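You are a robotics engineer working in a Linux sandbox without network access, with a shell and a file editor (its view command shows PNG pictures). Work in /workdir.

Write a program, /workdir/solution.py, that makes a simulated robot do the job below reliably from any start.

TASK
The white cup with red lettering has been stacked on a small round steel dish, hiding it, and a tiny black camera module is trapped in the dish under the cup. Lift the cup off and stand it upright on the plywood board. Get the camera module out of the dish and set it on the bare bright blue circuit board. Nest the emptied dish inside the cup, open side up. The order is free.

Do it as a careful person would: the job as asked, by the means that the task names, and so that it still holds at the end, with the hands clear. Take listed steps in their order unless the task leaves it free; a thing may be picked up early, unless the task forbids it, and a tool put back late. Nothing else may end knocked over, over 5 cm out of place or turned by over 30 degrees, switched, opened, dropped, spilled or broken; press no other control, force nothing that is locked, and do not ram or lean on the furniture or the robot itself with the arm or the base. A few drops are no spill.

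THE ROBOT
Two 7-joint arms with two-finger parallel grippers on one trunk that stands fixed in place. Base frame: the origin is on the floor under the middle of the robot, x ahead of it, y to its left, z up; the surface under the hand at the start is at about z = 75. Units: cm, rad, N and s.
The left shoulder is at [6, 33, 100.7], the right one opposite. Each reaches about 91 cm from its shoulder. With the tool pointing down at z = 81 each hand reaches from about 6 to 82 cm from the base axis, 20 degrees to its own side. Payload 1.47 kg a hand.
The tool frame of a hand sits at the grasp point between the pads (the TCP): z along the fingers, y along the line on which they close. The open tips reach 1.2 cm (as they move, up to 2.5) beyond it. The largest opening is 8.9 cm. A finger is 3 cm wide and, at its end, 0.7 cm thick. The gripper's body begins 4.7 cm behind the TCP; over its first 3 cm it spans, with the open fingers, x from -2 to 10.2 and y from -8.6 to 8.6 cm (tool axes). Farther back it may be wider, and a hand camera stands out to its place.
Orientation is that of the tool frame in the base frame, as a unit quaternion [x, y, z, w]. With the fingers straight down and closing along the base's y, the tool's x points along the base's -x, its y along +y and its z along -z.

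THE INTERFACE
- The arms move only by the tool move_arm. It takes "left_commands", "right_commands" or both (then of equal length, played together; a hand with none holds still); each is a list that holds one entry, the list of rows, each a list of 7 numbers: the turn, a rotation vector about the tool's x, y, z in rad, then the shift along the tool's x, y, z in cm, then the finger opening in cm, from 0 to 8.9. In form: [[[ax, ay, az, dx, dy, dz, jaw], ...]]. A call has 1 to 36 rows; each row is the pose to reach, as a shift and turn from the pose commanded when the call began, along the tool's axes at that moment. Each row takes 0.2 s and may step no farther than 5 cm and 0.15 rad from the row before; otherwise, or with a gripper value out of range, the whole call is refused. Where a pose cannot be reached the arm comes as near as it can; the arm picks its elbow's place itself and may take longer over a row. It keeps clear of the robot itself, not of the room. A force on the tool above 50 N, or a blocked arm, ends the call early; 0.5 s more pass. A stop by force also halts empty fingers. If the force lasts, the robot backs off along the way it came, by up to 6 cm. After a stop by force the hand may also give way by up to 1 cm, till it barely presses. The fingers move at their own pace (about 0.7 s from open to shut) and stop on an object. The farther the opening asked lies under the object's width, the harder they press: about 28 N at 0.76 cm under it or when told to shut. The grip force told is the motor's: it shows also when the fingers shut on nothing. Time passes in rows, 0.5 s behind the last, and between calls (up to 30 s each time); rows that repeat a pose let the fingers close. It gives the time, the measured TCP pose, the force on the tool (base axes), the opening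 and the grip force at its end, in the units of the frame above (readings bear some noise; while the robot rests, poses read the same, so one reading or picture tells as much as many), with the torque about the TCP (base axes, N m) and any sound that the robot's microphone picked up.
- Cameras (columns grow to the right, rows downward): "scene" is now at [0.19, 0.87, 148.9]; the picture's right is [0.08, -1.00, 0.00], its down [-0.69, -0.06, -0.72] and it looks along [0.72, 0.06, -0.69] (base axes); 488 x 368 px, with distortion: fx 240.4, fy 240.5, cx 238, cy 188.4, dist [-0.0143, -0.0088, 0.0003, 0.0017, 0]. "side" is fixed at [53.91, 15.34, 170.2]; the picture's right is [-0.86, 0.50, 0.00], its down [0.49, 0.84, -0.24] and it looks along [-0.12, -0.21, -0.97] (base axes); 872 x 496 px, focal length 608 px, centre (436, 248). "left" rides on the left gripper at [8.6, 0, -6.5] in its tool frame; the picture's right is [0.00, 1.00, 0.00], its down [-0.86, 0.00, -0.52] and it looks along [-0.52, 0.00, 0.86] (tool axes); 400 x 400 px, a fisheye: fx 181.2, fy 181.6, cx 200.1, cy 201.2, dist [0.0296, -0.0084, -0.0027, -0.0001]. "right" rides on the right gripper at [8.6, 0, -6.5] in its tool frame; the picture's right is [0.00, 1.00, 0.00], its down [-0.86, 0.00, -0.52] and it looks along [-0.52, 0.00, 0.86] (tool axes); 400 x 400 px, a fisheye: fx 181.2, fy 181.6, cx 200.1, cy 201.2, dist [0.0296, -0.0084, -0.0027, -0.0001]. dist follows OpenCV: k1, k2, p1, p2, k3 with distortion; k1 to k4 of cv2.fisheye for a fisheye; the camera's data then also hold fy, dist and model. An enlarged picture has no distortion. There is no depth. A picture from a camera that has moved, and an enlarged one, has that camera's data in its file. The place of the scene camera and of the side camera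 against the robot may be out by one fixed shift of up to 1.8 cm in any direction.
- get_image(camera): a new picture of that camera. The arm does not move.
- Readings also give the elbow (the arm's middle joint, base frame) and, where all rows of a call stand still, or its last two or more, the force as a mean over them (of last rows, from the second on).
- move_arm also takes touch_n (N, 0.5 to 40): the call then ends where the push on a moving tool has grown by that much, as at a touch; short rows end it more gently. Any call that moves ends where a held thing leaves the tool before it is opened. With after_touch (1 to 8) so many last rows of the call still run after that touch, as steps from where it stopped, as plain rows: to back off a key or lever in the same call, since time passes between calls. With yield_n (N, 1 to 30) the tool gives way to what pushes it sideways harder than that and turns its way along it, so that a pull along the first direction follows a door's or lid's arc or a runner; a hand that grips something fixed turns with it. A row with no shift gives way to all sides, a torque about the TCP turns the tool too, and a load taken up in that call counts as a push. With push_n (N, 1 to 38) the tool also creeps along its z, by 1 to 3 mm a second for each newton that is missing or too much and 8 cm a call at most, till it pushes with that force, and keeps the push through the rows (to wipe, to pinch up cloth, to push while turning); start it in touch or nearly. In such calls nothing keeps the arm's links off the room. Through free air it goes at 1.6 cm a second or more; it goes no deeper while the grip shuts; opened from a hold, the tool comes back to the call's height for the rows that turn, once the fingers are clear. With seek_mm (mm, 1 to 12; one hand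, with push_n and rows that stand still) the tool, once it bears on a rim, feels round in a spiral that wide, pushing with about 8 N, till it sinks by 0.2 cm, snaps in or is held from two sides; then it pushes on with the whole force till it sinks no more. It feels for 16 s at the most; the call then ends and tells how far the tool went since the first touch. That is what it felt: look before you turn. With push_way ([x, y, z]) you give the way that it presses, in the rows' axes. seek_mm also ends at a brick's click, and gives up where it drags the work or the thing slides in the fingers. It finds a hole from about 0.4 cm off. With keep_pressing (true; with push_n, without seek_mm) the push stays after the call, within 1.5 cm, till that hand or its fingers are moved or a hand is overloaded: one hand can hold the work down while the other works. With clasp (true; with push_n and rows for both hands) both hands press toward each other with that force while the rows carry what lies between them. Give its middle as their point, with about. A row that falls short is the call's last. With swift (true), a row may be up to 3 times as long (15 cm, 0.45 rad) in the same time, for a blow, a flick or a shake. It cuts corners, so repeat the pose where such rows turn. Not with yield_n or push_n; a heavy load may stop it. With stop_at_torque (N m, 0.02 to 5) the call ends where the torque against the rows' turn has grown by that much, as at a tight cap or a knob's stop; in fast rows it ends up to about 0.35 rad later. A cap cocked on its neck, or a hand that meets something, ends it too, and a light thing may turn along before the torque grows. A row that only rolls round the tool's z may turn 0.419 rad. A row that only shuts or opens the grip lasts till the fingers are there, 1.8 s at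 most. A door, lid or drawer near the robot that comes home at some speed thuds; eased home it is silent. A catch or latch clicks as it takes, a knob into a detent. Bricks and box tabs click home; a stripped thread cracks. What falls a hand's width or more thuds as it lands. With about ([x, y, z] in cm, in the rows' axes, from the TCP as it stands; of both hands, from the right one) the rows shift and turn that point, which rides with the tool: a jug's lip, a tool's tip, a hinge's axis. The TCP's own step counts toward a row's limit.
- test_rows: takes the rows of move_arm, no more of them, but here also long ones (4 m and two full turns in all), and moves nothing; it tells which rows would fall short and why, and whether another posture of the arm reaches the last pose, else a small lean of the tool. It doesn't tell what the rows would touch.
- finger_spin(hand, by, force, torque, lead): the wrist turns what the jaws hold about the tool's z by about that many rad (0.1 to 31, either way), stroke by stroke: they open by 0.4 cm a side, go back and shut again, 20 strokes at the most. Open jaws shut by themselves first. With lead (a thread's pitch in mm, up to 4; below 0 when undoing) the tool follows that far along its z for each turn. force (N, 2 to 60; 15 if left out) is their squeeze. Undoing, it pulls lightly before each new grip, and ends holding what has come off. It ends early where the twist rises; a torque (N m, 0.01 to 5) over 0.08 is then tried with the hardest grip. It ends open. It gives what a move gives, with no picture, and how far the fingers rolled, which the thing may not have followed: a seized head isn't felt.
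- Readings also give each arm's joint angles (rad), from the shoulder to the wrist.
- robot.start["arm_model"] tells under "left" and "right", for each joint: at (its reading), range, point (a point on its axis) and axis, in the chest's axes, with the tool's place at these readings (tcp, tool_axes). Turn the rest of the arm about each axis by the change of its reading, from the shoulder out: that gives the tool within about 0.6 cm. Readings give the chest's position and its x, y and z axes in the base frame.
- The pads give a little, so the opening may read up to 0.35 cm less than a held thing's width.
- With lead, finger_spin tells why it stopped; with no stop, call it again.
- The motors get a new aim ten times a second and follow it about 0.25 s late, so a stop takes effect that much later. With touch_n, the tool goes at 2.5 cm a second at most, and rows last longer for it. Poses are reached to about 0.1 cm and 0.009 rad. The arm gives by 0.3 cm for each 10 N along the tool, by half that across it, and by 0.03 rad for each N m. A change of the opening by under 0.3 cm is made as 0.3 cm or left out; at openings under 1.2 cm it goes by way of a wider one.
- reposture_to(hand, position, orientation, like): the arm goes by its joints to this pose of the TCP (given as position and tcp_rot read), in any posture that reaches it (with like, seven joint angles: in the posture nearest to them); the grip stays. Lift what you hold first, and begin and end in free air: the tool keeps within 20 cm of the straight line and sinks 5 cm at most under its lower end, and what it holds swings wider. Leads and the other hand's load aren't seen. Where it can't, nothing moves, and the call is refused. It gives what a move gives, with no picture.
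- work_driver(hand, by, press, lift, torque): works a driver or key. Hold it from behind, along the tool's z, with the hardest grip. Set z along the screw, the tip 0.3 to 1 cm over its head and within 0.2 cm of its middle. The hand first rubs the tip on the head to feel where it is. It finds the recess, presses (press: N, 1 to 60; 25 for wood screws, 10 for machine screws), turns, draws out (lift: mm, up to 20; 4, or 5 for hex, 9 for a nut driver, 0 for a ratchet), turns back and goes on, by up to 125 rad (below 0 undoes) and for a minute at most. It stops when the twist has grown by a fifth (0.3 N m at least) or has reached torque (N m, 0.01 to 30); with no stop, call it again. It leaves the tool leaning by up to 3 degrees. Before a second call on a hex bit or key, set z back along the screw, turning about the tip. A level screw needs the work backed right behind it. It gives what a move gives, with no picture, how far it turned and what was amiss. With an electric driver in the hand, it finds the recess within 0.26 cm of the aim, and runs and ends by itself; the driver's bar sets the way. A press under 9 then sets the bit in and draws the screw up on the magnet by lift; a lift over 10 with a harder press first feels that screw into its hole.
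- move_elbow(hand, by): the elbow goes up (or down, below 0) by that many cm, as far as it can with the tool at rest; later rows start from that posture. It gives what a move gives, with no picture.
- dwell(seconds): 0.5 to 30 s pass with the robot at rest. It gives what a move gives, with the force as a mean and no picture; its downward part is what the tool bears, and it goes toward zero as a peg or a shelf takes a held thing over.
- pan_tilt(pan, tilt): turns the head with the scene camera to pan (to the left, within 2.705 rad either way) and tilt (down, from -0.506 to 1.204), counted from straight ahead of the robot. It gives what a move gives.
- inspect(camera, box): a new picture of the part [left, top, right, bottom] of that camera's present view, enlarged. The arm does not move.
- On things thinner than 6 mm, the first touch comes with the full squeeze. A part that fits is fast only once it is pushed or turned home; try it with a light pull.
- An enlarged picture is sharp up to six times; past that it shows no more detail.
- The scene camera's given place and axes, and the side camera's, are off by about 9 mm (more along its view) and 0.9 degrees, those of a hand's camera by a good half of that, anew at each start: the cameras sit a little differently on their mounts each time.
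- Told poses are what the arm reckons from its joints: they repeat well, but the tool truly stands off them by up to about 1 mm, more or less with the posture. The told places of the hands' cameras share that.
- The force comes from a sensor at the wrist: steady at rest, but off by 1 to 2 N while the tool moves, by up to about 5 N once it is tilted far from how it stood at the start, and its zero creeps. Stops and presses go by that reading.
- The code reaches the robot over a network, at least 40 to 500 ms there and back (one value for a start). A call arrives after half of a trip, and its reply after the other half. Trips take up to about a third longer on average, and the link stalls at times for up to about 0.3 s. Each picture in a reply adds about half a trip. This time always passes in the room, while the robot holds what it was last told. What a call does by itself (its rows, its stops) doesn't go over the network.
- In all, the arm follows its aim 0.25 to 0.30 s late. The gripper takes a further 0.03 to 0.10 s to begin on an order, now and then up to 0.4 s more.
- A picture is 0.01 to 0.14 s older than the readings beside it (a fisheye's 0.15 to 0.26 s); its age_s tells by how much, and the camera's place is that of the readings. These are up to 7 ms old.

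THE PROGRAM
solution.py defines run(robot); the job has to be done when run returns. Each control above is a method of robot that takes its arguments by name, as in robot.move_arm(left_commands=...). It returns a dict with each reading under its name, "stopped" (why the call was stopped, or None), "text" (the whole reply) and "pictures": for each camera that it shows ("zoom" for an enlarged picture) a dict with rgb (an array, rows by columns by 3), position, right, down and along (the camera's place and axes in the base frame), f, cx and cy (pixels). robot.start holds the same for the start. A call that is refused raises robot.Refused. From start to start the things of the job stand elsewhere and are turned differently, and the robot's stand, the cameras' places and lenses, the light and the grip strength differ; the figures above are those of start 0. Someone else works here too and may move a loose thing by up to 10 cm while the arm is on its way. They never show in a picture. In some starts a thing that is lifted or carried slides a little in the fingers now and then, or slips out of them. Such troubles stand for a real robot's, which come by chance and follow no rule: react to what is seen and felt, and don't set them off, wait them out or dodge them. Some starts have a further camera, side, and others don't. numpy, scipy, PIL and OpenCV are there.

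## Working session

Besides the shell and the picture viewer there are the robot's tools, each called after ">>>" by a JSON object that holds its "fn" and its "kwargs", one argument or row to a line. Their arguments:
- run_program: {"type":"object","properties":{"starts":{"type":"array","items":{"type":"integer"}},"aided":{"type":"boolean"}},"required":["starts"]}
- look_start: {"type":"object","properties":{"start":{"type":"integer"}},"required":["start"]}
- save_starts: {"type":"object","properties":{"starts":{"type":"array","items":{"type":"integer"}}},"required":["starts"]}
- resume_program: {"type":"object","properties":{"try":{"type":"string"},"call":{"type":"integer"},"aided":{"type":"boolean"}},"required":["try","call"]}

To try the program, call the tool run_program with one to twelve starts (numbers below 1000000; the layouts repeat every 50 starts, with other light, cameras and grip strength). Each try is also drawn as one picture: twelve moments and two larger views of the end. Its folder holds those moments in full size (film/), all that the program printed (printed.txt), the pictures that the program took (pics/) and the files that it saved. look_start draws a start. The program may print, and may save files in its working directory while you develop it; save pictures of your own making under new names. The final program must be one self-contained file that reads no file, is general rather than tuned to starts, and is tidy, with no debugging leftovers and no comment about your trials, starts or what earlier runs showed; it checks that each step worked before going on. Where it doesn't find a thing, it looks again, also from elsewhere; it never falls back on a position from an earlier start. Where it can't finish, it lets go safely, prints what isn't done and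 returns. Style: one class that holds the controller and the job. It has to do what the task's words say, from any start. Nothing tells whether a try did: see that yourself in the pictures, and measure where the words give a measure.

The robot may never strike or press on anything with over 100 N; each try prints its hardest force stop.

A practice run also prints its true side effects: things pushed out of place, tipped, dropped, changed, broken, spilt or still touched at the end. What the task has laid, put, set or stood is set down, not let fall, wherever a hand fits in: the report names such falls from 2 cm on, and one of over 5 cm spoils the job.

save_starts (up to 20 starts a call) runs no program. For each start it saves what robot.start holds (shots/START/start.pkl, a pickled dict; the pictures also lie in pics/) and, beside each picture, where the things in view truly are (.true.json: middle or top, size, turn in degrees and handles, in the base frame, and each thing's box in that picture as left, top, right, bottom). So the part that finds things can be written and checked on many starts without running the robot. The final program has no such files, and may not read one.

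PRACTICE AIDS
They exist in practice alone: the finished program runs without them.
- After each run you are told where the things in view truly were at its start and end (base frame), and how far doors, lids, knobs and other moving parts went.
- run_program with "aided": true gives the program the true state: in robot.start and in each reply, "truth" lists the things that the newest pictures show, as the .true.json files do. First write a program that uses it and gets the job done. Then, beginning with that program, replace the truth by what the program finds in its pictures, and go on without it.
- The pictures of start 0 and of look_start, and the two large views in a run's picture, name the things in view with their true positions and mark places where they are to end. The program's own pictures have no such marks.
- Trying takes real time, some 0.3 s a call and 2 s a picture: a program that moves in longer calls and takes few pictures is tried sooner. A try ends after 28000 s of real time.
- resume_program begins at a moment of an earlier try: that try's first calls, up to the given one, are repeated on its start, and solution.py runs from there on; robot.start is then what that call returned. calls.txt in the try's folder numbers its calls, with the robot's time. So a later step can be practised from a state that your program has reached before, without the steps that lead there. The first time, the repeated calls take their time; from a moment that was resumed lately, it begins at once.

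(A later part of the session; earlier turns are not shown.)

View /workdir/view/end_033_0.png

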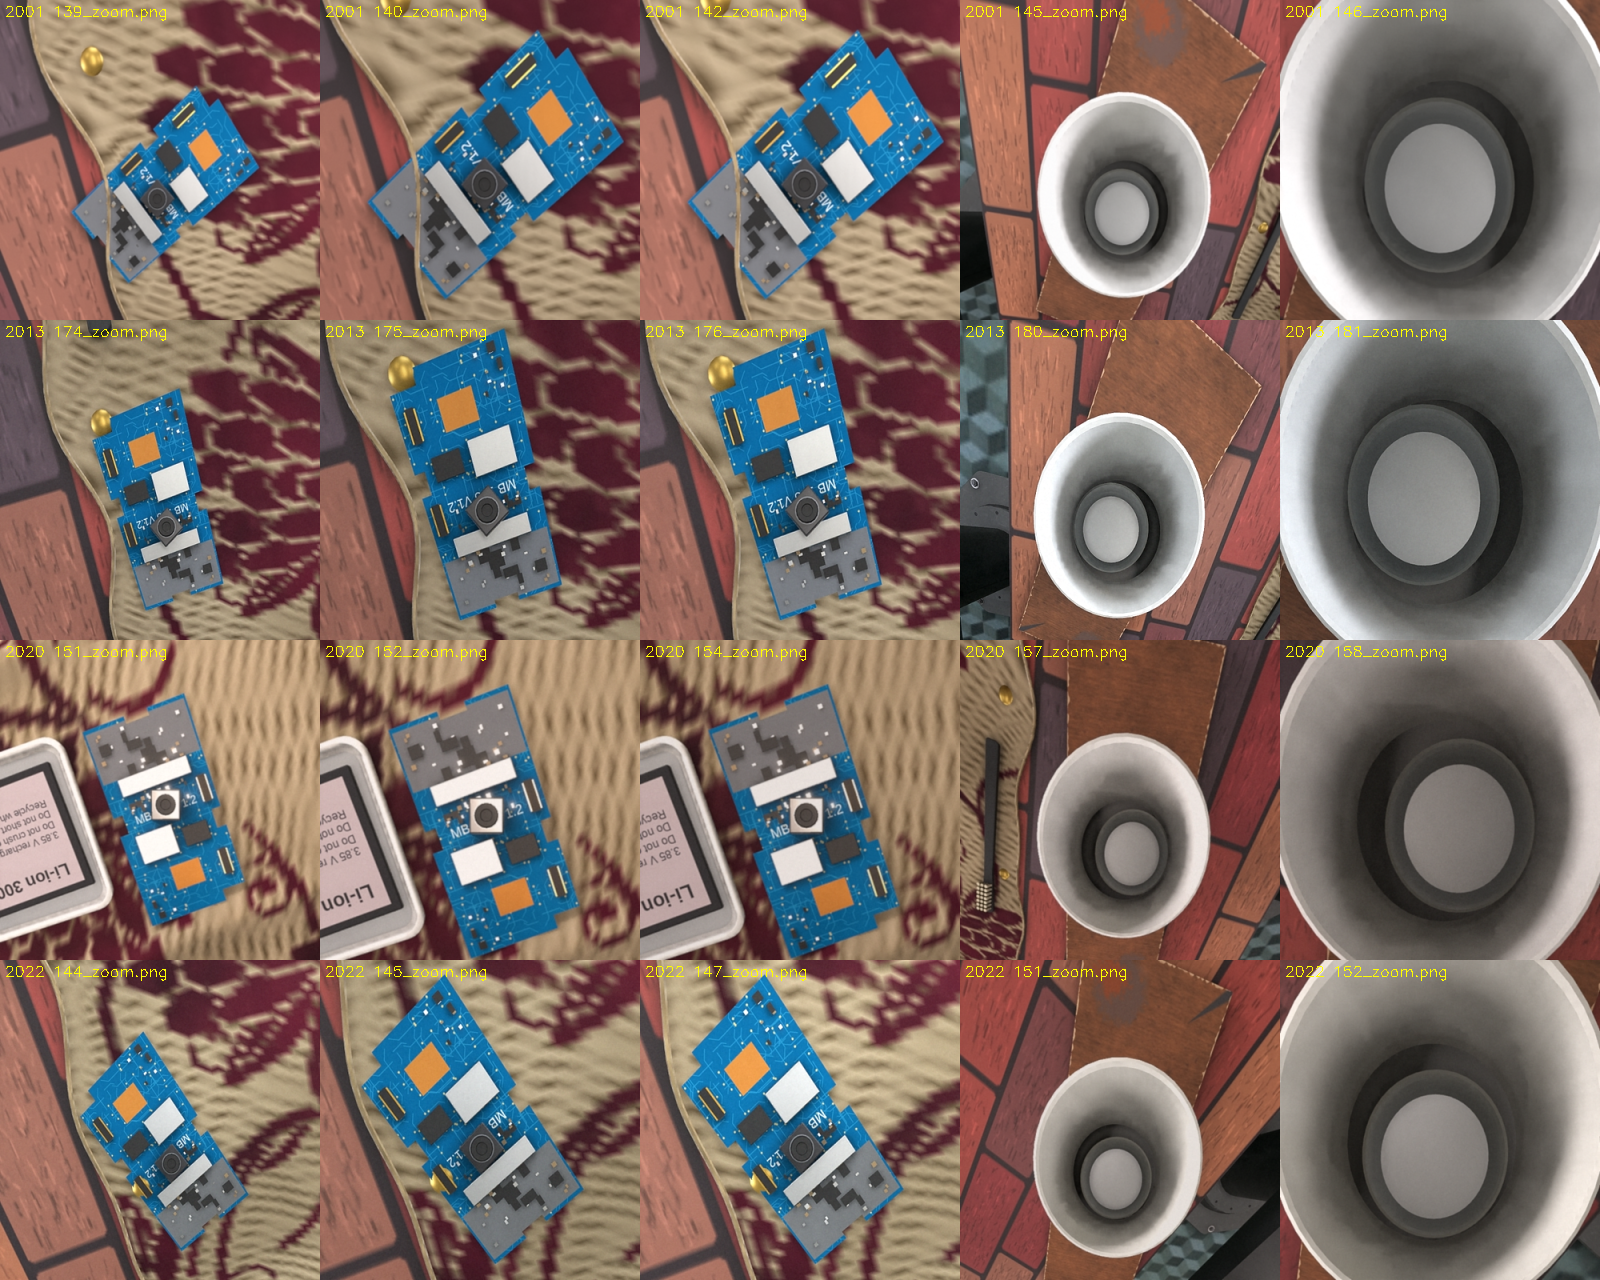

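View /workdir/view/end_033_1.png

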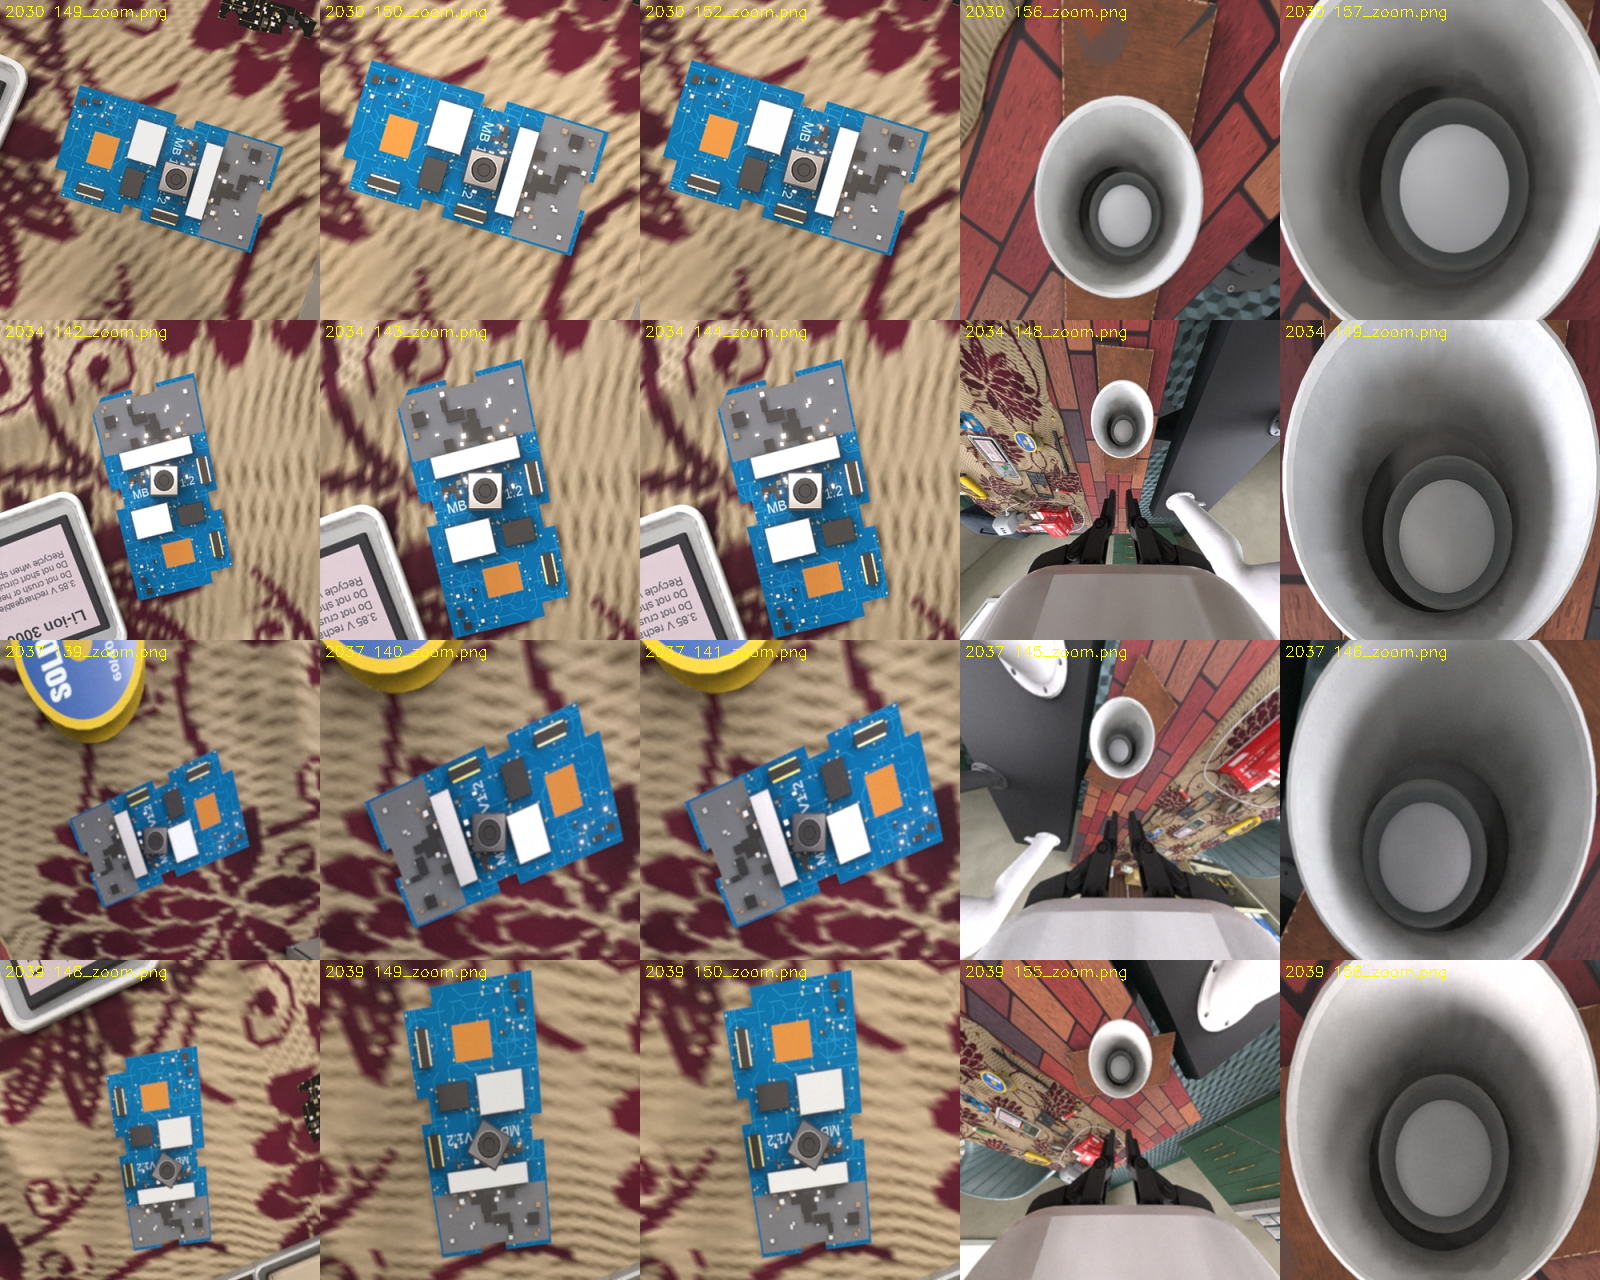

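View /workdir/view/end_033_2.png

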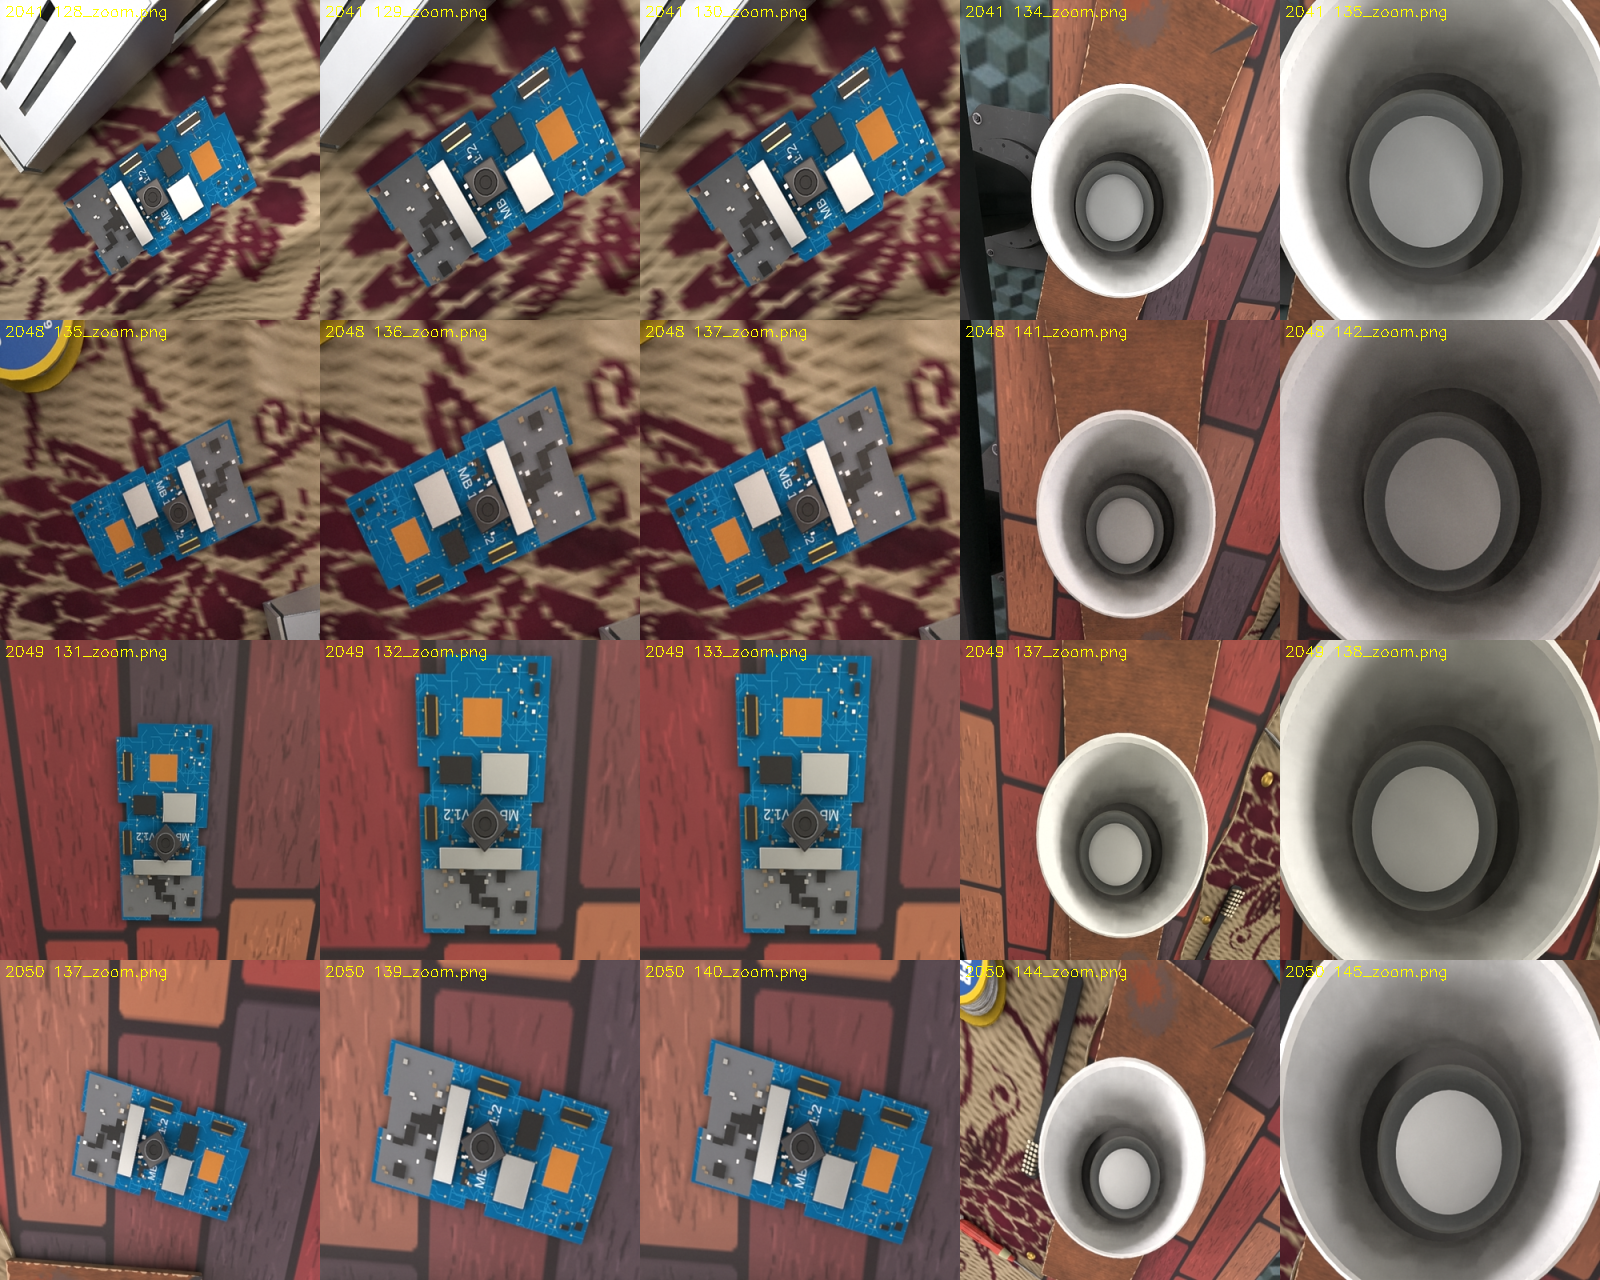

